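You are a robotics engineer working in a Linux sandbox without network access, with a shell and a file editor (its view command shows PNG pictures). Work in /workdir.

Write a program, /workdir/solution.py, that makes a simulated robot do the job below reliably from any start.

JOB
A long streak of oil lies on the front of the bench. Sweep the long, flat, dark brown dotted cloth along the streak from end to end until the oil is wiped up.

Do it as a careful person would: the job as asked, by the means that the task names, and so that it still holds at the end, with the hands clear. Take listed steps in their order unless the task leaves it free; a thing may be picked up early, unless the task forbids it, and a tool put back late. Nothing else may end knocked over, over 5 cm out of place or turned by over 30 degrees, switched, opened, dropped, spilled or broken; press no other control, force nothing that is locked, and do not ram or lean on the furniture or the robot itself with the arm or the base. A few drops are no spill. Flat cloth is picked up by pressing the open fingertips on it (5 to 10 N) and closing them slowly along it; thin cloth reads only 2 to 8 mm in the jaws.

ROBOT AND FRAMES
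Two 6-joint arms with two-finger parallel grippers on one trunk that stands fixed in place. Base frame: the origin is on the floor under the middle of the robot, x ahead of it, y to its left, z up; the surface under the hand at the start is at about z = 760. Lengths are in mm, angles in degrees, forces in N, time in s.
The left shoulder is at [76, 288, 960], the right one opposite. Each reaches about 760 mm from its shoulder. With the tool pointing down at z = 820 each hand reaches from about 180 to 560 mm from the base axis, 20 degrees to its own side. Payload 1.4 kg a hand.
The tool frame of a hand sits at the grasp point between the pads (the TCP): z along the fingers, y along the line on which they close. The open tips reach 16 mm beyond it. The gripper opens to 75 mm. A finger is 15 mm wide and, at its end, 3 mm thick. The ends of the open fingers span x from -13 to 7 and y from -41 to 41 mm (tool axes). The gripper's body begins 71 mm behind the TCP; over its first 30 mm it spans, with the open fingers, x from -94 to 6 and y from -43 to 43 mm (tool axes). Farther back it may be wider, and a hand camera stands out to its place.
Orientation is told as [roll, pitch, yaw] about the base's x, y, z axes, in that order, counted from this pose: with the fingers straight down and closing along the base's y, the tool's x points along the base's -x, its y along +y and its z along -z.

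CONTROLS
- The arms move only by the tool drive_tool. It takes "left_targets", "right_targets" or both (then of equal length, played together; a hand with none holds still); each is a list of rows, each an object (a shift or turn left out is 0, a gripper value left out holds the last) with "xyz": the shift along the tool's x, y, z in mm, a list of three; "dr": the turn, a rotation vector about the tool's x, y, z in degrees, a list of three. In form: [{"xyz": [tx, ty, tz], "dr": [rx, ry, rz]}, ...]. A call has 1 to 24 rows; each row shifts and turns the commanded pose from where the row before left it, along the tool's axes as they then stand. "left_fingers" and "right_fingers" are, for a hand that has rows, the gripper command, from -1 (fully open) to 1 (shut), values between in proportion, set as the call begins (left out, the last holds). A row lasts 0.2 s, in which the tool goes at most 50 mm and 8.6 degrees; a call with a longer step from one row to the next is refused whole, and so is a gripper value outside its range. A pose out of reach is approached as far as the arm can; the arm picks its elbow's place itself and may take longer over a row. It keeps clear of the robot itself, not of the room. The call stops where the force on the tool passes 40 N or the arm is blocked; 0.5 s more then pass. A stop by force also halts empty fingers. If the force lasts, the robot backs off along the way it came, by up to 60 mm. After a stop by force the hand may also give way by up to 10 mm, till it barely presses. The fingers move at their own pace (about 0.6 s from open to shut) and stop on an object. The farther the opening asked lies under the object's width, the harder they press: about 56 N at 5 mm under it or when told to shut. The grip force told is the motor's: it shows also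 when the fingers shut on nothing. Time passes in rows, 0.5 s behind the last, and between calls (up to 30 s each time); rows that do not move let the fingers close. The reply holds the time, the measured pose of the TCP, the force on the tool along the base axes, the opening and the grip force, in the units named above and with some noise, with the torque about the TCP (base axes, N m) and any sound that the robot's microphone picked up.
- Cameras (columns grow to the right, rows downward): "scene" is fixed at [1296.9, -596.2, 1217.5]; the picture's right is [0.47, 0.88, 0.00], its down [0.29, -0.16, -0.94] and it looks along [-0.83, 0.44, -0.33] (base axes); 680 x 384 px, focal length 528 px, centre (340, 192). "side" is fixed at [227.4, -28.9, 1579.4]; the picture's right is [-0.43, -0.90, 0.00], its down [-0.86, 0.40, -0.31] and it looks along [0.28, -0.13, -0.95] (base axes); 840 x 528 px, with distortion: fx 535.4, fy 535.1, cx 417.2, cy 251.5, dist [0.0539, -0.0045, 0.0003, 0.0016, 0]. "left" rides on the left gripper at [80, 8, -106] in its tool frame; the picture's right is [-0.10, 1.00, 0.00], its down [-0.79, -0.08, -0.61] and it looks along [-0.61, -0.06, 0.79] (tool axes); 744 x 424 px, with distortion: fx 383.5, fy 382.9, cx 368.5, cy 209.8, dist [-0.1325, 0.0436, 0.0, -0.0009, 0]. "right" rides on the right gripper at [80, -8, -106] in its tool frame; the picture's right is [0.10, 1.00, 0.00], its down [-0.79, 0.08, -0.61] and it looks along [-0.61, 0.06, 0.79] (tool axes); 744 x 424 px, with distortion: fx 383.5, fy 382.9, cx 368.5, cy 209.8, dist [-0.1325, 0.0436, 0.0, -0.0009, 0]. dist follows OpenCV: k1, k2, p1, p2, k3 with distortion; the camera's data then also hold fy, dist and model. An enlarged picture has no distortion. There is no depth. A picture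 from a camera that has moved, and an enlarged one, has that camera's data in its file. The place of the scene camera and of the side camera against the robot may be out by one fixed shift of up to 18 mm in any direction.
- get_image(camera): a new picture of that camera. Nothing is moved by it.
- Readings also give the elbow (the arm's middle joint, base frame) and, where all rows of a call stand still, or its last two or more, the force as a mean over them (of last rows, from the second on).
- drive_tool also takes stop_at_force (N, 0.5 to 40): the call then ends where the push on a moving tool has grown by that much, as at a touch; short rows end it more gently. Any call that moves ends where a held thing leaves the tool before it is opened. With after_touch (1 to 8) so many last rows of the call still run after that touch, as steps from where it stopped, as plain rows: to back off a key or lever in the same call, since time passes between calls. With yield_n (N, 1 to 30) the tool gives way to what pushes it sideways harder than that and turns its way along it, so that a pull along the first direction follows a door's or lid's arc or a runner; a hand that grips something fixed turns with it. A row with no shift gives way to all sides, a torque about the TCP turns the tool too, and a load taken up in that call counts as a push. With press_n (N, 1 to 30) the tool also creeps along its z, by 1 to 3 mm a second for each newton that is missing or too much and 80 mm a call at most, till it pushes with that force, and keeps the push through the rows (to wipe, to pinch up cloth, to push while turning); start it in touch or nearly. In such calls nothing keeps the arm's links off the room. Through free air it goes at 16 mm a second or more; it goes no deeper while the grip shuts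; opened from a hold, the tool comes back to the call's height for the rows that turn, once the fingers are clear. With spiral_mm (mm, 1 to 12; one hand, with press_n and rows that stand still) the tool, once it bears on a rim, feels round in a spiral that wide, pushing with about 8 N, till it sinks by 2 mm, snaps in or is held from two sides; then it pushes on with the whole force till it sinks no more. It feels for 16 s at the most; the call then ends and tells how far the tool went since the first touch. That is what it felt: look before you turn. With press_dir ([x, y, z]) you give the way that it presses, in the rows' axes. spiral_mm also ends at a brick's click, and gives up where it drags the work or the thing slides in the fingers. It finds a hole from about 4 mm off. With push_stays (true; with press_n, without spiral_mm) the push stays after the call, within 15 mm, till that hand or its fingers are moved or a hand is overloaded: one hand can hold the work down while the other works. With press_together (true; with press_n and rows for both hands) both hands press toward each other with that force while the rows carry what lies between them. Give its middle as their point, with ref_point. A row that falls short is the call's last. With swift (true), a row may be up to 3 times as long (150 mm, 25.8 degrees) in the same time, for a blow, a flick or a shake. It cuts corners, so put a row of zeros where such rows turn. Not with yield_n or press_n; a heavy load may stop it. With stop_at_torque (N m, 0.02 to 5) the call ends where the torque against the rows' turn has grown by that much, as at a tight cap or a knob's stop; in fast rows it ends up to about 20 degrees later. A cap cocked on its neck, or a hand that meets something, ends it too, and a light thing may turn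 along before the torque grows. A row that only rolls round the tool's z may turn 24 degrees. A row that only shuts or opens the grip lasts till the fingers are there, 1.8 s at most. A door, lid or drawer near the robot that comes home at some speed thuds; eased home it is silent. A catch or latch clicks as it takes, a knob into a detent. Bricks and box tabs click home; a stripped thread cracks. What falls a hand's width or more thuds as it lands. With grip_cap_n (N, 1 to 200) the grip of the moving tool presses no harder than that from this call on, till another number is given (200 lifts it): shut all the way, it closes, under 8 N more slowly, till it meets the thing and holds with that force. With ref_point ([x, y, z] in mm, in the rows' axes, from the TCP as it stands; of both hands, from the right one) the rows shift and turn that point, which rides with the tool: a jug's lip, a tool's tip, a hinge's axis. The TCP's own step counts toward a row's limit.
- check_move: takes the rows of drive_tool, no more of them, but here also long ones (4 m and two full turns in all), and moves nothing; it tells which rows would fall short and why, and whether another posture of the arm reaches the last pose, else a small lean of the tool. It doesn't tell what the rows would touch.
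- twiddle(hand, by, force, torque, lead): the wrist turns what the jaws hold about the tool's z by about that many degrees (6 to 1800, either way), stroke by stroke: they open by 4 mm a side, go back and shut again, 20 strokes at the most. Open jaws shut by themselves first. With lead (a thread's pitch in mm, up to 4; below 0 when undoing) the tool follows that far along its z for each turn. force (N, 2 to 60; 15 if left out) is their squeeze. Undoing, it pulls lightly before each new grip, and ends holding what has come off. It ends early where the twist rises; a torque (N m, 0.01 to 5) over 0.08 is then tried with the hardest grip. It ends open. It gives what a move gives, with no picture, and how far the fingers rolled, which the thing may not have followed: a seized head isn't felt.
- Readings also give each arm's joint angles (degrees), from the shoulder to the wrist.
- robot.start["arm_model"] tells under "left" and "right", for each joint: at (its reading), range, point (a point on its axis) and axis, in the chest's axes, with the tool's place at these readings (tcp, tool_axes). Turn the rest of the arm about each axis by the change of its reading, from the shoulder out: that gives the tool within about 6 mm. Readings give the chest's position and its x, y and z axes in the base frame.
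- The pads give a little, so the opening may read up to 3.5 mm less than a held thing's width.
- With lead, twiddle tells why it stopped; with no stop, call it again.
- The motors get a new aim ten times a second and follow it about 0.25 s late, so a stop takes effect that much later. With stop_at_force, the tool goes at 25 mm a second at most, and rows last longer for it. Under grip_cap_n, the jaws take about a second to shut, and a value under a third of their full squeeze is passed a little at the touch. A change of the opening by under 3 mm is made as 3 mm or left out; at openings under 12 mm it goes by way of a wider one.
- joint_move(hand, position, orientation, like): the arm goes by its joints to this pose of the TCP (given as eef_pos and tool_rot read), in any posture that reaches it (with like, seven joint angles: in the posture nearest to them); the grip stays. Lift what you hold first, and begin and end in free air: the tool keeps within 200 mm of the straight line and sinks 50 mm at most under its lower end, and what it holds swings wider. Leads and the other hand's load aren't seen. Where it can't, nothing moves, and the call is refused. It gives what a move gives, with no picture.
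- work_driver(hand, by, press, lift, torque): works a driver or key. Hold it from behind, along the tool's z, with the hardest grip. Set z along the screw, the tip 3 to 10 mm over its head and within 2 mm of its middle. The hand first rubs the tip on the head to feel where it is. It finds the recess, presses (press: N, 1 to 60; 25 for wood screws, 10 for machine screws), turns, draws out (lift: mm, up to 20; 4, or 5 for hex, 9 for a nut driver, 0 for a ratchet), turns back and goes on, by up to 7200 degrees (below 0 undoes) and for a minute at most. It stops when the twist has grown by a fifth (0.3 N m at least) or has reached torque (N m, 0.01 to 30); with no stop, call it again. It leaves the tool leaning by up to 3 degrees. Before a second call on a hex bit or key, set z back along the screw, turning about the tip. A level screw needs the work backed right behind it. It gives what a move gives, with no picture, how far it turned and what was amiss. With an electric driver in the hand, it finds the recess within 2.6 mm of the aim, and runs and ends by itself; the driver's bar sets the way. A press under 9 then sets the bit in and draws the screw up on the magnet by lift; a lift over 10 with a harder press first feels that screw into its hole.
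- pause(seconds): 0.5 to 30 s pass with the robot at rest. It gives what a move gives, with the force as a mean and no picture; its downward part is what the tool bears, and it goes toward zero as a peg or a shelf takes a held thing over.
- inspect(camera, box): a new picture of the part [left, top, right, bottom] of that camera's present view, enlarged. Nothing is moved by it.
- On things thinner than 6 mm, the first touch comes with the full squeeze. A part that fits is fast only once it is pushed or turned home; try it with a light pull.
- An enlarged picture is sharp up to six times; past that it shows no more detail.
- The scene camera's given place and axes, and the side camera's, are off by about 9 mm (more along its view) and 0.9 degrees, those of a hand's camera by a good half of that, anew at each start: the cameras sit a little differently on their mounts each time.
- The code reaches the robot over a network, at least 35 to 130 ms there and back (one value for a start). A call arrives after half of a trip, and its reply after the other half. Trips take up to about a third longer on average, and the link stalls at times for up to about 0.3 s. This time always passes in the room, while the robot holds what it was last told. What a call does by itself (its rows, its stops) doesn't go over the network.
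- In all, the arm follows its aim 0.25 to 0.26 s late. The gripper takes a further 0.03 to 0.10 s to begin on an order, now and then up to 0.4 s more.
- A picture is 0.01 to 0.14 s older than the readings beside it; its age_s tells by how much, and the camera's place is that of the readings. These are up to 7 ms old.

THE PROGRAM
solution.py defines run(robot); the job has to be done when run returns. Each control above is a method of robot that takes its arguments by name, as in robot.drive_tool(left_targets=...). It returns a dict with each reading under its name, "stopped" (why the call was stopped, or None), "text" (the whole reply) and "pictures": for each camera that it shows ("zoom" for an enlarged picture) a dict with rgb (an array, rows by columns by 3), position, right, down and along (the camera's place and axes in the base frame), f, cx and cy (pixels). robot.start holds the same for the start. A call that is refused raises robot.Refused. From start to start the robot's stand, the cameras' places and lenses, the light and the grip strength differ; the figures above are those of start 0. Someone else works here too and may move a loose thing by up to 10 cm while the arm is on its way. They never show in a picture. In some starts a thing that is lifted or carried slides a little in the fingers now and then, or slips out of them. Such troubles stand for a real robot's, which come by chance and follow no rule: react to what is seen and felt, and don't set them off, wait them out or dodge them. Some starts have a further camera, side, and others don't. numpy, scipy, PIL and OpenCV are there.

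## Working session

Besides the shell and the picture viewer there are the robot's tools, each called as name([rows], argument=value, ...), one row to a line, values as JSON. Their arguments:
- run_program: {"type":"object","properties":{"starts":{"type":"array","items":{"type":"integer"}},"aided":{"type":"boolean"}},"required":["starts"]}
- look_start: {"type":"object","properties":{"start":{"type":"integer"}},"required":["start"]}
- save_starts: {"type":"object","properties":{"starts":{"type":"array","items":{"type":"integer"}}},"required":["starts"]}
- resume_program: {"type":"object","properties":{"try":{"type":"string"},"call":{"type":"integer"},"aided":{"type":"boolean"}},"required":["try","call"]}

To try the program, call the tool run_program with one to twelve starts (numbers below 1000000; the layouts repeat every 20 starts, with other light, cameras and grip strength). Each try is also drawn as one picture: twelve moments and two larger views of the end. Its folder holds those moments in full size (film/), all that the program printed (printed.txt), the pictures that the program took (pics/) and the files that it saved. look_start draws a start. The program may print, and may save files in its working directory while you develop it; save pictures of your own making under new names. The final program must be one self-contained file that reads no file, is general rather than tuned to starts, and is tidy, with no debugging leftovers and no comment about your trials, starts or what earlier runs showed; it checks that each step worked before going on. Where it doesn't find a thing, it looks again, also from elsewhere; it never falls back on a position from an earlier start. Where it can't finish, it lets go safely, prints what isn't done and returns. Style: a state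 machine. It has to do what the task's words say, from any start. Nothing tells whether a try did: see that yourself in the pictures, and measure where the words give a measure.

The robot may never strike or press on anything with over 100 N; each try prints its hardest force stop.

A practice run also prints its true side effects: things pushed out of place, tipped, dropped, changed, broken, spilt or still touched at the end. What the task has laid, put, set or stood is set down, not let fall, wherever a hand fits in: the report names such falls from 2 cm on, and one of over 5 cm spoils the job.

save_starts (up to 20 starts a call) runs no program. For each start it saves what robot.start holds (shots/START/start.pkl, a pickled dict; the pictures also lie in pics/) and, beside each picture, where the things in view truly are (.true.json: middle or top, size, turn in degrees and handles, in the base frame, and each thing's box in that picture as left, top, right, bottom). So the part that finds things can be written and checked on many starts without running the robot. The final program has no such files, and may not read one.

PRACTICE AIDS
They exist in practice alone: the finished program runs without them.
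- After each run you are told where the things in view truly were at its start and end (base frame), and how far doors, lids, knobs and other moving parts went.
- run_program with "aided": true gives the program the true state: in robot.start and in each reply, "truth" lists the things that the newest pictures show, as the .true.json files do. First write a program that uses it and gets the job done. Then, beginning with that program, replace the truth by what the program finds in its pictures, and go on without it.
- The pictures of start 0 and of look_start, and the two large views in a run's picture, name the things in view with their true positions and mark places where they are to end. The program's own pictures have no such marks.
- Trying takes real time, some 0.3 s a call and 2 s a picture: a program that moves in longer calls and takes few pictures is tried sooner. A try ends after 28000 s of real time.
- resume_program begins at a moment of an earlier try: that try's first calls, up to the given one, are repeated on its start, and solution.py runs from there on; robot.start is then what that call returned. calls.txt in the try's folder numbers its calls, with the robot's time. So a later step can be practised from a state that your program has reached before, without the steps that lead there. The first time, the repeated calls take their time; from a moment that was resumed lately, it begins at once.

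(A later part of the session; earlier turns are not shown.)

run_program(starts=[101,202,303,404,505,606,707,808,909,1010,1111,1212])

```text
start 101: the program ran to its end; ended at 113 s after 63 calls; force stops 0; side effects: none; picture: runs/010_start101/film.png
truly, at the start (base frame, mm): dotted arm cloth middle [610.0, -142.0, 766.0], its own corners [[547.0, -9.0, 763.0], [575.0, -281.0, 763.0], [580.0, -282.0, 769.0], [553.0, -11.0, 769.0]], 53% lying open; bench drawer middle [408.0, 80.0, 669.0], slid to 0.0 (shut 0.0, open 250.0); hairpin wire middle [689.0, -128.0, 760.0], turned -81.0 degrees; hairpin wire middle [690.0, -121.0, 762.0], turned -83.0 degrees; hairpin wire middle [694.0, -120.0, 763.0], turned -81.0 degrees; hairpin wire middle [696.0, -116.0, 764.0], turned -84.0 degrees; hairpin wire middle [702.0, -131.0, 767.0], turned -82.0 degrees; hairpin wire middle [701.0, -121.0, 765.0], turned -82.0 degrees; hairpin wire middle [704.0, -126.0, 766.0], turned -85.0 degrees; hairpin wire middle [700.0, -117.0, 760.0], turned -82.0 degrees; hairpin wire middle [703.0, -112.0, 762.0], turned -85.0 degrees; hairpin wire middle [706.0, -118.0, 763.0], turned -82.0 degrees; hairpin wire middle [710.0, -131.0, 764.0], turned -85.0 degrees; hairpin wire middle [709.0, -114.0, 769.0], turned -85.0 degrees; hairpin wire middle [713.0, -119.0, 767.0], turned -83.0 degrees; hairpin wire middle [714.0, -125.0, 765.0], turned -83.0 degrees
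truly, at the end (base frame, mm): dotted arm cloth middle [596.0, -160.0, 770.0], its own corners [[505.0, -148.0, 763.0], [558.0, -260.0, 763.0], [562.0, -261.0, 769.0], [519.0, -150.0, 769.0]], 41% lying open; bristle hank middle [600.0, 472.0, 774.0], turned -20.0 degrees; paper band middle [600.0, 472.0, 774.0], turned -20.0 degrees; black feeder lever middle [672.0, 414.0, 831.0], turned to -0.0 degrees (shut 0.0, open 8.0); bench drawer middle [408.0, 80.0, 669.0], slid to 0.0 (shut 0.0, open 250.0); bristle hank middle [618.0, 535.0, 774.0], turned -90.0 degrees; paper band middle [618.0, 535.0, 774.0], turned -90.0 degrees; blue rod lock knob middle [719.0, 414.0, 996.0], turned to -0.0 degrees (shut 0.0, open 120.0)
truly, parts that move: bench drawer slides from 0 (shut) to 250 (open) mm: 0 at the start, 0 to 0 on the way, 0 at the end; black feeder lever turns from 0 (shut) to 8 (open) degrees: -0 at the start, -0 to -0 on the way, -0 at the end; blue rod lock knob turns from 0 (shut) to 120 (open) degrees: -0 at the start, -0 to -0 on the way, -0 at the end
Done: the oil is wiped up, the cloth is laid down and the hands are clear.

start 202: the program ran to its end; ended at 117 s after 65 calls; force stops 0; side effects: none; picture: runs/010_start202/film.png
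truly, at the start (base frame, mm): dotted arm cloth middle [660.0, -92.0, 766.0], its own corners [[597.0, 41.0, 763.0], [625.0, -231.0, 763.0], [630.0, -232.0, 769.0], [603.0, 39.0, 769.0]], 53% lying open; bench drawer middle [458.0, 130.0, 669.0], slid to 0.0 (shut 0.0, open 250.0)
truly, at the end (base frame, mm): dotted arm cloth middle [629.0, -118.0, 770.0], its own corners [[529.0, -130.0, 763.0], [616.0, -220.0, 763.0], [625.0, -223.0, 769.0], [549.0, -138.0, 768.0]], 40% lying open; bench drawer middle [458.0, 130.0, 669.0], slid to 0.0 (shut 0.0, open 250.0); bristle hank middle [650.0, 522.0, 774.0], turned -20.0 degrees; paper band middle [650.0, 522.0, 774.0], turned -20.0 degrees
truly, parts that move: bench drawer slides from 0 (shut) to 250 (open) mm: 0 at the start, 0 to 0 on the way, 0 at the end; black feeder lever turns from 0 (shut) to 8 (open) degrees: -0 at the start, -0 to -0 on the way, -0 at the end
Done: the oil is wiped up, the cloth is laid down and the hands are clear.

start 303: the program ran to its end; ended at 118 s after 61 calls; force stops 0; side effects: none; picture: runs/010_start303/film.png
truly, at the start (base frame, mm): dotted arm cloth middle [610.0, -92.0, 766.0], its own corners [[547.0, 41.0, 763.0], [575.0, -231.0, 763.0], [580.0, -232.0, 769.0], [553.0, 39.0, 769.0]], 53% lying open; bench drawer middle [408.0, 130.0, 669.0], slid to 0.0 (shut 0.0, open 250.0); hairpin wire middle [689.0, -78.0, 760.0], turned -81.0 degrees; hairpin wire middle [690.0, -71.0, 762.0], turned -83.0 degrees; hairpin wire middle [694.0, -70.0, 763.0], turned -81.0 degrees; hairpin wire middle [696.0, -66.0, 764.0], turned -84.0 degrees; hairpin wire middle [702.0, -81.0, 767.0], turned -82.0 degrees; hairpin wire middle [701.0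, -71.0, 765.0], turned -82.0 degrees; hairpin wire middle [704.0, -76.0, 766.0], turned -85.0 degrees; hairpin wire middle [700.0, -67.0, 760.0], turned -82.0 degrees; hairpin wire middle [703.0, -62.0, 762.0], turned -85.0 degrees; hairpin wire middle [706.0, -68.0, 763.0], turned -82.0 degrees; hairpin wire middle [709.0, -64.0, 769.0], turned -85.0 degrees; hairpin wire middle [710.0, -81.0, 764.0], turned -85.0 degrees; hairpin wire middle [713.0, -69.0, 767.0], turned -83.0 degrees; hairpin wire middle [714.0, -75.0, 765.0], turned -83.0 degrees
truly, at the end (base frame, mm): dotted arm cloth middle [589.0, -103.0, 772.0], its own corners [[503.0, -113.0, 763.0], [540.0, -184.0, 763.0], [544.0, -185.0, 769.0], [514.0, -109.0, 771.0]], 37% lying open; bench drawer middle [408.0, 130.0, 669.0], slid to 0.0 (shut 0.0, open 250.0); bristle hank middle [600.0, 522.0, 774.0], turned -20.0 degrees; paper band middle [600.0, 522.0, 774.0], turned -20.0 degrees; black feeder lever middle [672.0, 464.0, 831.0], turned to -0.0 degrees (shut 0.0, open 8.0); blue rod lock knob middle [719.0, 464.0, 996.0], turned to -0.0 degrees (shut 0.0, open 120.0); bristle hank middle [618.0, 585.0, 774.0], turned -90.0 degrees; paper band middle [618.0, 585.0, 774.0], turned -90.0 degrees
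truly, parts that move: bench drawer slides from 0 (shut) to 250 (open) mm: 0 at the start, 0 to 0 on the way, 0 at the end; black feeder lever turns from 0 (shut) to 8 (open) degrees: -0 at the start, -0 to -0 on the way, -0 at the end; blue rod lock knob turns from 0 (shut) to 120 (open) degrees: -0 at the start, -0 to -0 on the way, -0 at the end
Done: the oil is wiped up, the cloth is laid down and the hands are clear.

start 404: the program ran to its end; ended at 121 s after 67 calls; force stops 0; side effects: none; picture: runs/010_start404/film.png
truly, at the start (base frame, mm): dotted arm cloth middle [660.0, -142.0, 766.0], its own corners [[597.0, -9.0, 763.0], [625.0, -281.0, 763.0], [630.0, -282.0, 769.0], [603.0, -11.0, 769.0]], 53% lying open; bench drawer middle [458.0, 80.0, 669.0], slid to 0.0 (shut 0.0, open 250.0)
truly, at the end (base frame, mm): dotted arm cloth middle [638.0, -158.0, 772.0], its own corners [[542.0, -165.0, 763.0], [592.0, -229.0, 764.0], [595.0, -230.0, 769.0], [553.0, -164.0, 769.0]], 39% lying open; bristle hank middle [650.0, 472.0, 774.0], turned -20.0 degrees; paper band middle [650.0, 472.0, 774.0], turned -20.0 degrees; bench drawer middle [458.0, 80.0, 669.0], slid to 0.0 (shut 0.0, open 250.0)
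truly, parts that move: bench drawer slides from 0 (shut) to 250 (open) mm: 0 at the start, 0 to 0 on the way, 0 at the end; black feeder lever turns from 0 (shut) to 8 (open) degrees: -0 at the start, -0 to -0 on the way, -0 at the end
Done: the oil is wiped up, the cloth is laid down and the hands are clear.

start 505: the program ran to its end; ended at 114 s after 62 calls; force stops 0; side effects: none; picture: runs/010_start505/film.png
truly, at the start (base frame, mm): dotted arm cloth middle [610.0, -142.0, 766.0], its own corners [[547.0, -9.0, 763.0], [575.0, -281.0, 763.0], [580.0, -282.0, 769.0], [553.0, -11.0, 769.0]], 53% lying open; bench drawer middle [408.0, 80.0, 669.0], slid to 0.0 (shut 0.0, open 250.0)
truly, at the end (base frame, mm): dotted arm cloth middle [602.0, -172.0, 771.0], its own corners [[498.0, -154.0, 763.0], [576.0, -272.0, 763.0], [579.0, -273.0, 769.0], [514.0, -158.0, 770.0]], 42% lying open; bristle hank middle [600.0, 472.0, 774.0], turned -20.0 degrees; paper band middle [600.0, 472.0, 774.0], turned -20.0 degrees; black feeder lever middle [672.0, 414.0, 831.0], turned to -0.0 degrees (shut 0.0, open 8.0); bench drawer middle [408.0, 80.0, 669.0], slid to 0.0 (shut 0.0, open 250.0); bristle hank middle [618.0, 535.0, 774.0], turned -90.0 degrees; paper band middle [618.0, 535.0, 774.0], turned -90.0 degrees; blue rod lock knob middle [719.0, 414.0, 996.0], turned to -0.0 degrees (shut 0.0, open 120.0)
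truly, parts that move: bench drawer slides from 0 (shut) to 250 (open) mm: 0 at the start, 0 to 0 on the way, 0 at the end; black feeder lever turns from 0 (shut) to 8 (open) degrees: -0 at the start, -0 to -0 on the way, -0 at the end; blue rod lock knob turns from 0 (shut) to 120 (open) degrees: -0 at the start, -0 to -0 on the way, -0 at the end
Done: the oil is wiped up, the cloth is laid down and the hands are clear.

start 606: the program ran to its end; ended at 120 s after 67 calls; force stops 0; side effects: none; picture: runs/010_start606/film.png
truly, at the start (base frame, mm): dotted arm cloth middle [660.0, -92.0, 766.0], its own corners [[597.0, 41.0, 763.0], [625.0, -231.0, 763.0], [630.0, -232.0, 769.0], [603.0, 39.0, 769.0]], 53% lying open; bench drawer middle [458.0, 130.0, 669.0], slid to 0.0 (shut 0.0, open 250.0)
truly, at the end (base frame, mm): dotted arm cloth middle [626.0, -111.0, 772.0], its own corners [[534.0, -117.0, 763.0], [590.0, -190.0, 763.0], [593.0, -195.0, 769.0], [556.0, -114.0, 768.0]], 36% lying open; bench drawer middle [458.0, 130.0, 669.0], slid to 0.0 (shut 0.0, open 250.0); bristle hank middle [650.0, 522.0, 774.0], turned -20.0 degrees; paper band middle [650.0, 522.0, 774.0], turned -20.0 degrees
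truly, parts that move: bench drawer slides from 0 (shut) to 250 (open) mm: 0 at the start, 0 to 0 on the way, 0 at the end; black feeder lever turns from 0 (shut) to 8 (open) degrees: -0 at the start, -0 to -0 on the way, -0 at the end
Done: the oil is wiped up, the cloth is laid down and the hands are clear.

start 707: the program ran to its end; ended at 119 s after 64 calls; force stops 0; side effects: none; picture: runs/010_start707/film.png
truly, at the start (base frame, mm): dotted arm cloth middle [610.0, -92.0, 766.0], its own corners [[547.0, 41.0, 763.0], [575.0, -231.0, 763.0], [580.0, -232.0, 769.0], [553.0, 39.0, 769.0]], 53% lying open; bench drawer middle [408.0, 130.0, 669.0], slid to 0.0 (shut 0.0, open 250.0)
truly, at the end (base frame, mm): dotted arm cloth middle [601.0, -115.0, 771.0], its own corners [[518.0, -116.0, 763.0], [559.0, -210.0, 763.0], [563.0, -211.0, 769.0], [533.0, -116.0, 770.0]], 40% lying open; bench drawer middle [408.0, 130.0, 669.0], slid to 0.0 (shut 0.0, open 250.0); bristle hank middle [600.0, 522.0, 774.0], turned -20.0 degrees; paper band middle [600.0, 522.0, 774.0], turned -20.0 degrees; black feeder lever middle [671.0, 464.0, 831.0], turned to -0.0 degrees (shut 0.0, open 8.0); blue rod lock knob middle [719.0, 464.0, 996.0], turned to -0.0 degrees (shut 0.0, open 120.0); bristle hank middle [618.0, 585.0, 774.0], turned -90.0 degrees; paper band middle [618.0, 585.0, 774.0], turned -90.0 degrees
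truly, parts that move: bench drawer slides from 0 (shut) to 250 (open) mm: 0 at the start, 0 to 0 on the way, 0 at the end; black feeder lever turns from 0 (shut) to 8 (open) degrees: -0 at the start, -0 to -0 on the way, -0 at the end; blue rod lock knob turns from 0 (shut) to 120 (open) degrees: -0 at the start, -0 to -0 on the way, -0 at the end
Done: the oil is wiped up, the cloth is laid down and the hands are clear.

start 808: the program ran to its end; ended at 116 s after 66 calls; force stops 0; side effects: none; picture: runs/010_start808/film.png
truly, at the start (base frame, mm): dotted arm cloth middle [660.0, -142.0, 766.0], its own corners [[597.0, -9.0, 763.0], [625.0, -281.0, 763.0], [630.0, -282.0, 769.0], [603.0, -11.0, 769.0]], 53% lying open; bench drawer middle [458.0, 80.0, 669.0], slid to 0.0 (shut 0.0, open 250.0); hairpin wire middle [739.0, -128.0, 760.0], turned -81.0 degrees; hairpin wire middle [740.0, -121.0, 762.0], turned -83.0 degrees; hairpin wire middle [744.0, -120.0, 763.0], turned -81.0 degrees; hairpin wire middle [746.0, -116.0, 764.0], turned -84.0 degrees; hairpin wire middle [752.0, -131.0, 767.0], turned -82.0 degrees; hairpin wire middle [751.0, -121.0, 765.0], turned -82.0 degrees; hairpin wire middle [750.0, -117.0, 760.0], turned -82.0 degrees; hairpin wire middle [754.0, -126.0, 766.0], turned -85.0 degrees; hairpin wire middle [753.0, -112.0, 762.0], turned -85.0 degrees; hairpin wire middle [756.0, -118.0, 763.0], turned -82.0 degrees; hairpin wire middle [759.0, -114.0, 769.0], turned -85.0 degrees; hairpin wire middle [760.0, -131.0, 764.0], turned -85.0 degrees; hairpin wire middle [763.0, -119.0, 767.0], turned -83.0 degrees; hairpin wire middle [764.0, -125.0, 765.0], turned -83.0 degrees
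truly, at the end (base frame, mm): dotted arm cloth middle [644.0, -157.0, 770.0], its own corners [[569.0, -173.0, 763.0], [634.0, -271.0, 763.0], [638.0, -271.0, 769.0], [581.0, -155.0, 801.0]], 40% lying open; bristle hank middle [650.0, 472.0, 774.0], turned -20.0 degrees; paper band middle [650.0, 472.0, 774.0], turned -20.0 degrees; bench drawer middle [458.0, 80.0, 669.0], slid to 0.0 (shut 0.0, open 250.0); black feeder lever middle [722.0, 414.0, 831.0], turned to -0.0 degrees (shut 0.0, open 8.0)
truly, parts that move: bench drawer slides from 0 (shut) to 250 (open) mm: 0 at the start, 0 to 0 on the way, 0 at the end; black feeder lever turns from 0 (shut) to 8 (open) degrees: -0 at the start, -0 to -0 on the way, -0 at the end
Done: the oil is wiped up, the cloth is laid down and the hands are clear.

start 909: the program ran to its end; ended at 115 s after 64 calls; force stops 0; side effects: none; picture: runs/010_start909/film.png
truly, at the start (base frame, mm): dotted arm cloth middle [610.0, -142.0, 766.0], its own corners [[547.0, -9.0, 763.0], [575.0, -281.0, 763.0], [580.0, -282.0, 769.0], [553.0, -11.0, 769.0]], 53% lying open; bench drawer middle [408.0, 80.0, 669.0], slid to 0.0 (shut 0.0, open 250.0); hairpin wire middle [689.0, -128.0, 760.0], turned -81.0 degrees; hairpin wire middle [690.0, -121.0, 762.0], turned -83.0 degrees; hairpin wire middle [694.0, -120.0, 763.0], turned -81.0 degrees; hairpin wire middle [696.0, -116.0, 764.0], turned -84.0 degrees; hairpin wire middle [702.0, -131.0, 767.0], turned -82.0 degrees; hairpin wire middle [701.0, -121.0, 765.0], turned -82.0 degrees; hairpin wire middle [704.0, -126.0, 766.0], turned -85.0 degrees; hairpin wire middle [700.0, -117.0, 760.0], turned -82.0 degrees; hairpin wire middle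 [703.0, -112.0, 762.0], turned -85.0 degrees; hairpin wire middle [706.0, -118.0, 763.0], turned -82.0 degrees; hairpin wire middle [709.0, -114.0, 769.0], turned -85.0 degrees; hairpin wire middle [710.0, -131.0, 764.0], turned -85.0 degrees; hairpin wire middle [713.0, -119.0, 767.0], turned -83.0 degrees; hairpin wire middle [714.0, -125.0, 765.0], turned -83.0 degrees
truly, at the end (base frame, mm): dotted arm cloth middle [591.0, -157.0, 771.0], its own corners [[509.0, -172.0, 763.0], [569.0, -266.0, 763.0], [573.0, -269.0, 769.0], [507.0, -122.0, 768.0]], 42% lying open; bristle hank middle [600.0, 472.0, 774.0], turned -20.0 degrees; paper band middle [600.0, 472.0, 774.0], turned -20.0 degrees; black feeder lever middle [672.0, 414.0, 831.0], turned to -0.0 degrees (shut 0.0, open 8.0); bench drawer middle [408.0, 80.0, 669.0], slid to 0.0 (shut 0.0, open 250.0); bristle hank middle [618.0, 535.0, 774.0], turned -90.0 degrees; paper band middle [618.0, 535.0, 774.0], turned -90.0 degrees; blue rod lock knob middle [719.0, 414.0, 996.0], turned to -0.0 degrees (shut 0.0, open 120.0)
truly, parts that move: bench drawer slides from 0 (shut) to 250 (open) mm: 0 at the start, 0 to 0 on the way, 0 at the end; black feeder lever turns from 0 (shut) to 8 (open) degrees: -0 at the start, -0 to -0 on the way, -0 at the end; blue rod lock knob turns from 0 (shut) to 120 (open) degrees: -0 at the start, -0 to -0 on the way, -0 at the end
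Done: the oil is wiped up, the cloth is laid down and the hands are clear.

start 1010: the program ran to its end; ended at 123 s after 67 calls; force stops 0; side effects: none; picture: runs/010_start1010/film.png
truly, at the start (base frame, mm): dotted arm cloth middle [660.0, -92.0, 766.0], its own corners [[597.0, 41.0, 763.0], [625.0, -231.0, 763.0], [630.0, -232.0, 769.0], [603.0, 39.0, 769.0]], 53% lying open; bench drawer middle [458.0, 130.0, 669.0], slid to 0.0 (shut 0.0, open 250.0); hairpin wire middle [739.0, -78.0, 760.0], turned -81.0 degrees; hairpin wire middle [740.0, -71.0, 762.0], turned -83.0 degrees; hairpin wire middle [744.0, -70.0, 763.0], turned -81.0 degrees; hairpin wire middle [746.0, -66.0, 764.0], turned -84.0 degrees; hairpin wire middle [752.0, -81.0, 767.0], turned -82.0 degrees; hairpin wire middle [751.0, -71.0, 765.0], turned -82.0 degrees; hairpin wire middle [754.0, -76.0, 766.0], turned -85.0 degrees; hairpin wire middle [750.0, -67.0, 760.0], turned -82.0 degrees; hairpin wire middle [753.0, -62.0, 762.0], turned -85.0 degrees; hairpin wire middle [756.0, -68.0, 763.0], turned -82.0 degrees; hairpin wire middle [760.0, -81.0, 764.0], turned -85.0 degrees; hairpin wire middle [759.0, -64.0, 769.0], turned -85.0 degrees; hairpin wire middle [763.0, -69.0, 767.0], turned -83.0 degrees; hairpin wire middle [764.0, -75.0, 765.0], turned -83.0 degrees
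truly, at the end (base frame, mm): dotted arm cloth middle [630.0, -108.0, 771.0], its own corners [[551.0, -119.0, 763.0], [601.0, -209.0, 763.0], [605.0, -211.0, 769.0], [571.0, -118.0, 771.0]], 37% lying open; bench drawer middle [458.0, 130.0, 669.0], slid to 0.0 (shut 0.0, open 250.0); bristle hank middle [650.0, 522.0, 774.0], turned -20.0 degrees; paper band middle [650.0, 522.0, 774.0], turned -20.0 degrees
truly, parts that move: bench drawer slides from 0 (shut) to 250 (open) mm: 0 at the start, 0 to 0 on the way, 0 at the end; black feeder lever turns from 0 (shut) to 8 (open) degrees: -0 at the start, -0 to -0 on the way, -0 at the end
Done: the oil is wiped up, the cloth is laid down and the hands are clear.

start 1111: the program ran to its end; ended at 113 s after 64 calls; force stops 0; side effects: none; picture: runs/010_start1111/film.png
truly, at the start (base frame, mm): dotted arm cloth middle [610.0, -92.0, 766.0], its own corners [[547.0, 41.0, 763.0], [575.0, -231.0, 763.0], [580.0, -232.0, 769.0], [553.0, 39.0, 769.0]], 53% lying open; bench drawer middle [408.0, 130.0, 669.0], slid to 0.0 (shut 0.0, open 250.0); hairpin wire middle [689.0, -78.0, 760.0], turned -81.0 degrees; hairpin wire middle [690.0, -71.0, 762.0], turned -83.0 degrees; hairpin wire middle [694.0, -70.0, 763.0], turned -81.0 degrees; hairpin wire middle [702.0, -81.0, 767.0], turned -82.0 degrees; hairpin wire middle [696.0, -66.0, 764.0], turned -84.0 degrees; hairpin wire middle [701.0, -71.0, 765.0], turned -82.0 degrees; hairpin wire middle [704.0, -76.0, 766.0], turned -85.0 degrees; hairpin wire middle [700.0, -67.0, 760.0], turned -82.0 degrees; hairpin wire middle [703.0, -62.0, 762.0], turned -85.0 degrees; hairpin wire middle [710.0, -81.0, 764.0], turned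 -85.0 degrees; hairpin wire middle [706.0, -68.0, 763.0], turned -82.0 degrees; hairpin wire middle [709.0, -64.0, 769.0], turned -85.0 degrees; hairpin wire middle [713.0, -69.0, 767.0], turned -83.0 degrees; hairpin wire middle [714.0, -75.0, 765.0], turned -83.0 degrees
truly, at the end (base frame, mm): dotted arm cloth middle [601.0, -116.0, 770.0], its own corners [[509.0, -114.0, 763.0], [573.0, -219.0, 763.0], [577.0, -220.0, 769.0], [524.0, -114.0, 770.0]], 40% lying open; bench drawer middle [408.0, 130.0, 669.0], slid to 0.0 (shut 0.0, open 250.0); bristle hank middle [600.0, 522.0, 774.0], turned -20.0 degrees; paper band middle [600.0, 522.0, 774.0], turned -20.0 degrees; black feeder lever middle [672.0, 464.0, 831.0], turned to -0.0 degrees (shut 0.0, open 8.0); blue rod lock knob middle [719.0, 464.0, 996.0], turned to -0.0 degrees (shut 0.0, open 120.0); bristle hank middle [618.0, 585.0, 774.0], turned -90.0 degrees; paper band middle [618.0, 585.0, 774.0], turned -90.0 degrees
truly, parts that move: bench drawer slides from 0 (shut) to 250 (open) mm: 0 at the start, 0 to 0 on the way, 0 at the end; black feeder lever turns from 0 (shut) to 8 (open) degrees: -0 at the start, -0 to -0 on the way, -0 at the end; blue rod lock knob turns from 0 (shut) to 120 (open) degrees: -0 at the start, -0 to -0 on the way, -0 at the end; picker slide slides from 0 (shut) to 22 (open) mm: -0 at the start, -0 to -0 on the way, -0 at the end
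Done: the oil is wiped up, the cloth is laid down and the hands are clear.

start 1212: the program ran to its end; ended at 119 s after 64 calls; force stops 0; side effects: none; picture: runs/010_start1212/film.png
truly, at the start (base frame, mm): dotted arm cloth middle [610.0, -142.0, 766.0], its own corners [[547.0, -9.0, 763.0], [575.0, -281.0, 763.0], [580.0, -282.0, 769.0], [553.0, -11.0, 769.0]], 53% lying open; bench drawer middle [408.0, 80.0, 669.0], slid to 0.0 (shut 0.0, open 250.0); hairpin wire middle [689.0, -128.0, 760.0], turned -81.0 degrees; hairpin wire middle [690.0, -121.0, 762.0], turned -83.0 degrees; hairpin wire middle [694.0, -120.0, 763.0], turned -81.0 degrees; hairpin wire middle [702.0, -131.0, 767.0], turned -82.0 degrees; hairpin wire middle [696.0, -116.0, 764.0], turned -84.0 degrees; hairpin wire middle [701.0, -121.0, 765.0], turned -82.0 degrees; hairpin wire middle [704.0, -126.0, 766.0], turned -85.0 degrees; hairpin wire middle [700.0, -117.0, 760.0], turned -82.0 degrees; hairpin wire middle [710.0, -131.0, 764.0], turned -85.0 degrees; hairpin wire middle [703.0, -112.0, 762.0], turned -85.0 degrees; hairpin wire middle [706.0, -118.0, 763.0], turned -82.0 degrees; hairpin wire middle [709.0, -114.0, 769.0], turned -85.0 degrees; hairpin wire middle [714.0, -125.0, 765.0], turned -83.0 degrees; hairpin wire middle [713.0, -119.0, 767.0], turned -83.0 degrees
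truly, at the end (base frame, mm): dotted arm cloth middle [589.0, -161.0, 771.0], its own corners [[501.0, -177.0, 763.0], [564.0, -265.0, 763.0], [570.0, -268.0, 769.0], [516.0, -82.0, 774.0]], 42% lying open; bristle hank middle [600.0, 472.0, 774.0], turned -20.0 degrees; paper band middle [600.0, 472.0, 774.0], turned -20.0 degrees; black feeder lever middle [672.0, 414.0, 831.0], turned to -0.0 degrees (shut 0.0, open 8.0); bench drawer middle [408.0, 80.0, 669.0], slid to 0.0 (shut 0.0, open 250.0); bristle hank middle [618.0, 535.0, 774.0], turned -90.0 degrees; paper band middle [618.0, 535.0, 774.0], turned -90.0 degrees; blue rod lock knob middle [719.0, 414.0, 996.0], turned to -0.0 degrees (shut 0.0, open 120.0)
truly, parts that move: bench drawer slides from 0 (shut) to 250 (open) mm: 0 at the start, 0 to 0 on the way, 0 at the end; black feeder lever turns from 0 (shut) to 8 (open) degrees: -0 at the start, -0 to -0 on the way, -0 at the end; blue rod lock knob turns from 0 (shut) to 120 (open) degrees: -0 at the start, -0 to -0 on the way, -0 at the end
Done: the oil is wiped up, the cloth is laid down and the hands are clear.
```

```bash
cd /workdir && ls runs/010_start101/pics; tail -5 runs/010_start101/calls.txt | cut -c1-200; grep -il "left the tool\|stopped" runs/010_*/calls.txt; python3 - <<'E'
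import glob,cv2,numpy as np
rows=[]
for n in [101,202,303,404,505,606,707,808,909,1010,1111,1212]:
    R=sorted(f for f in glob.glob(f'runs/010_start{n}/pics/*_right.png') if not f.split('/')[-1].startswith('000'))
    a,b=cv2.imread(R[0]),cv2.imread(R[-1])
    im=np.hstack([a[0:190,130:610],b[0:190,130:610]]); cv2.putText(im,f'{n} before',(4,18),0,0.6,(0,0,0),2); cv2.putText(im,'after',(484,18),0,0.6,(0,0,0),2)
    rows.append(cv2.copyMakeBorder(im,2,2,2,2,0))
cv2.imwrite('dev/sheet.png',np.vstack([np.hstack(rows[i:i+2]) for i in range(0,12,2)]))
E
```

```text
000_left.json
000_left.png
000_right.json
000_right.png
000_scene.json
000_scene.png
000_side.json
000_side.png
003_side.json
003_side.png
004_scene.json
004_scene.png
005_side.json
005_side.png
006_scene.json
006_scene.png
008_left.json
008_left.png
012_right.json
012_right.png
015_right.json
015_right.png
017_right.json
017_right.png
028_right.json
028_right.png
062_left.json
062_left.png
079_right.json
079_right.png
59 105.2 s drive_tool
60 107.4 s drive_tool
61 110.2 s drive_tool
62 110.3 s get_image
63 113.3 s drive_tool
```

View /workdir/dev/sheet.png

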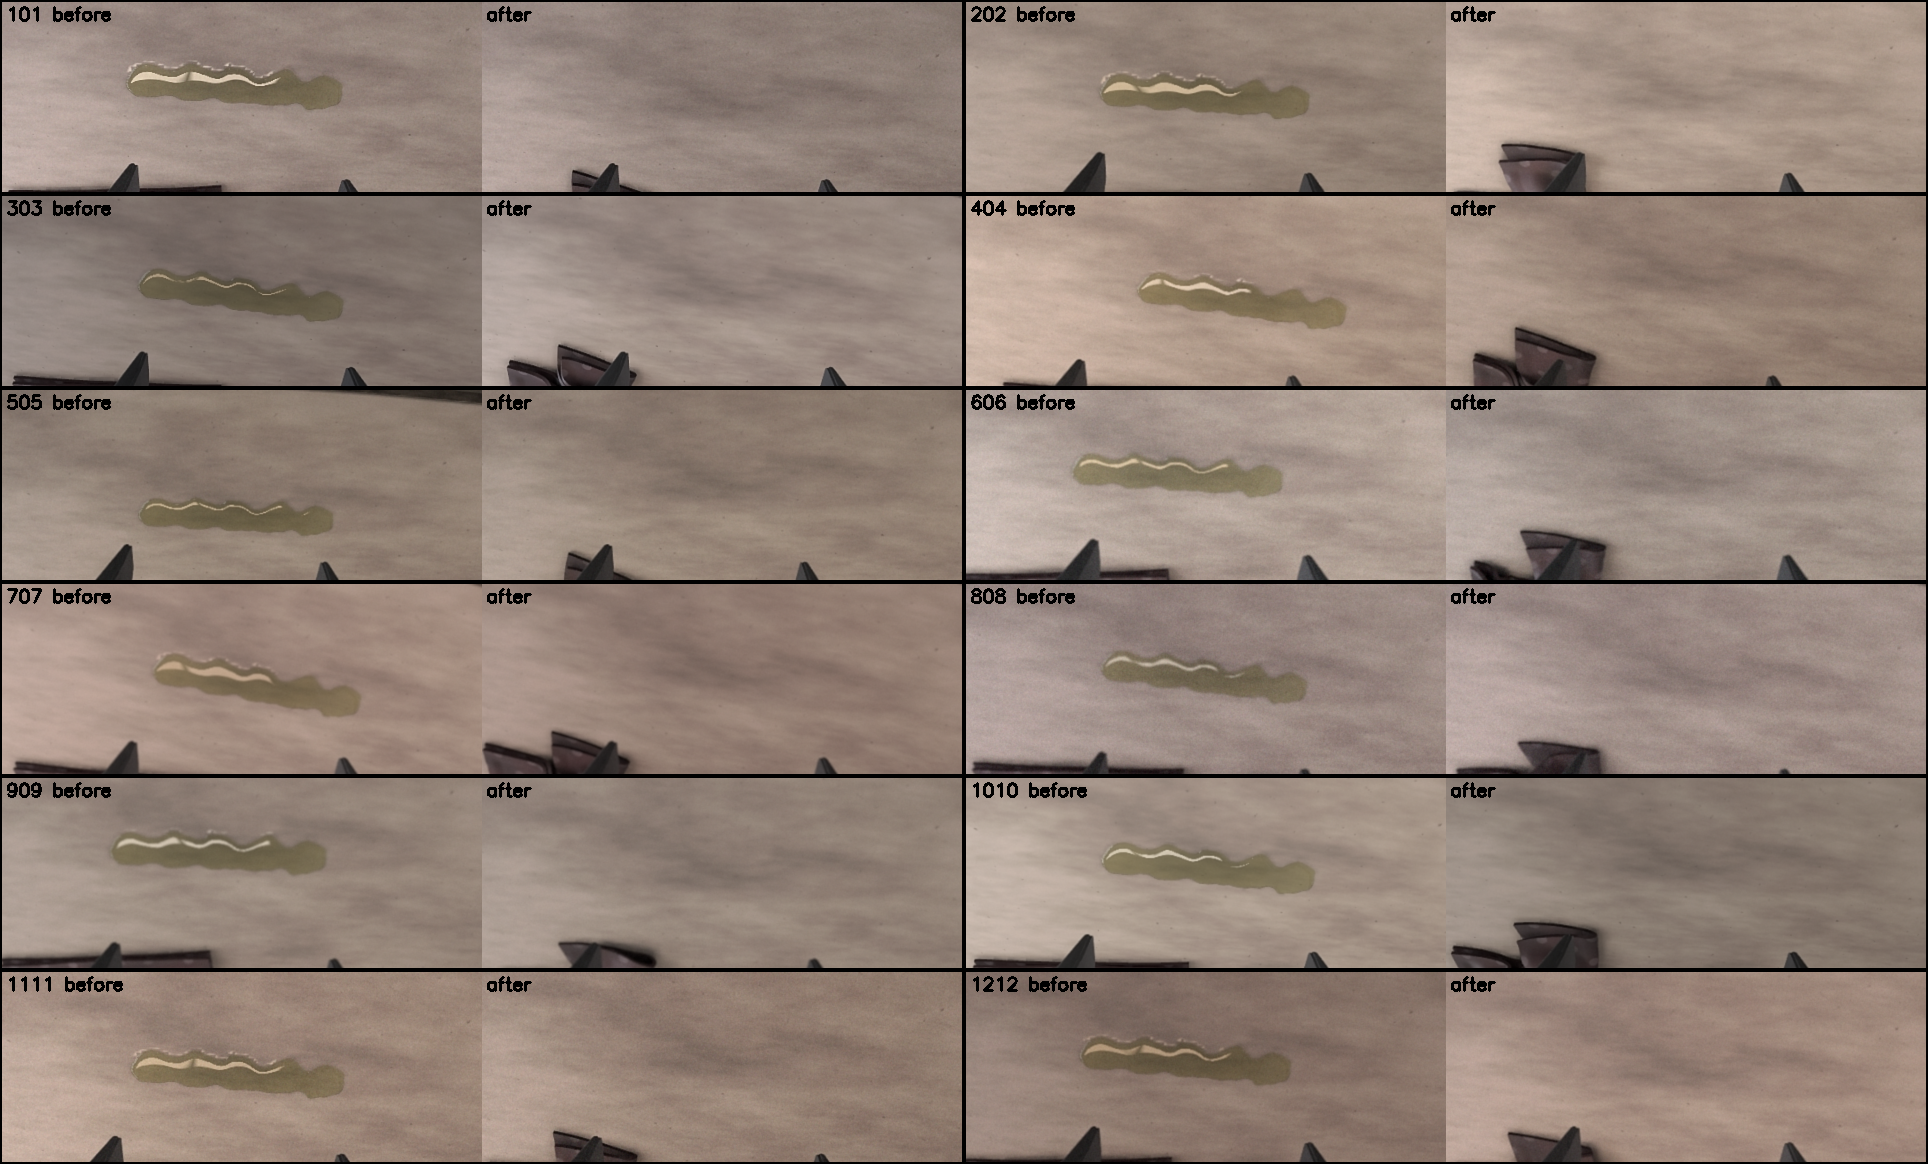

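```bash
cd /workdir && cmp solution.py runs/010_start101/solution.py && echo same && python3 - <<'E'
import glob,cv2,numpy as np
ims=[]
for n in [101,202,303,404,505,606,707,808,909,1010,1111,1212]:
    d=f'runs/010_start{n}'
    print(n,'right pics',len(glob.glob(d+'/pics/*_right.png'))-1,'left pics',len(glob.glob(d+'/pics/*_left.png'))-1)
    f=cv2.imread(d+'/film.png'); im=f[618:980,0:640].copy(); cv2.putText(im,str(n),(6,24),0,0.8,(0,255,255),2); ims.append(im)
cv2.imwrite('dev/sheet.png',np.vstack([np.hstack(ims[i:i+3]) for i in range(0,12,3)]))
E
```

```text
same
101 right pics 5 left pics 2
202 right pics 5 left pics 2
303 right pics 5 left pics 2
404 right pics 6 left pics 3
505 right pics 6 left pics 2
606 right pics 5 left pics 2
707 right pics 6 left pics 2
808 right pics 5 left pics 2
909 right pics 5 left pics 2
1010 right pics 5 left pics 2
1111 right pics 5 left pics 2
1212 right pics 5 left pics 2
```

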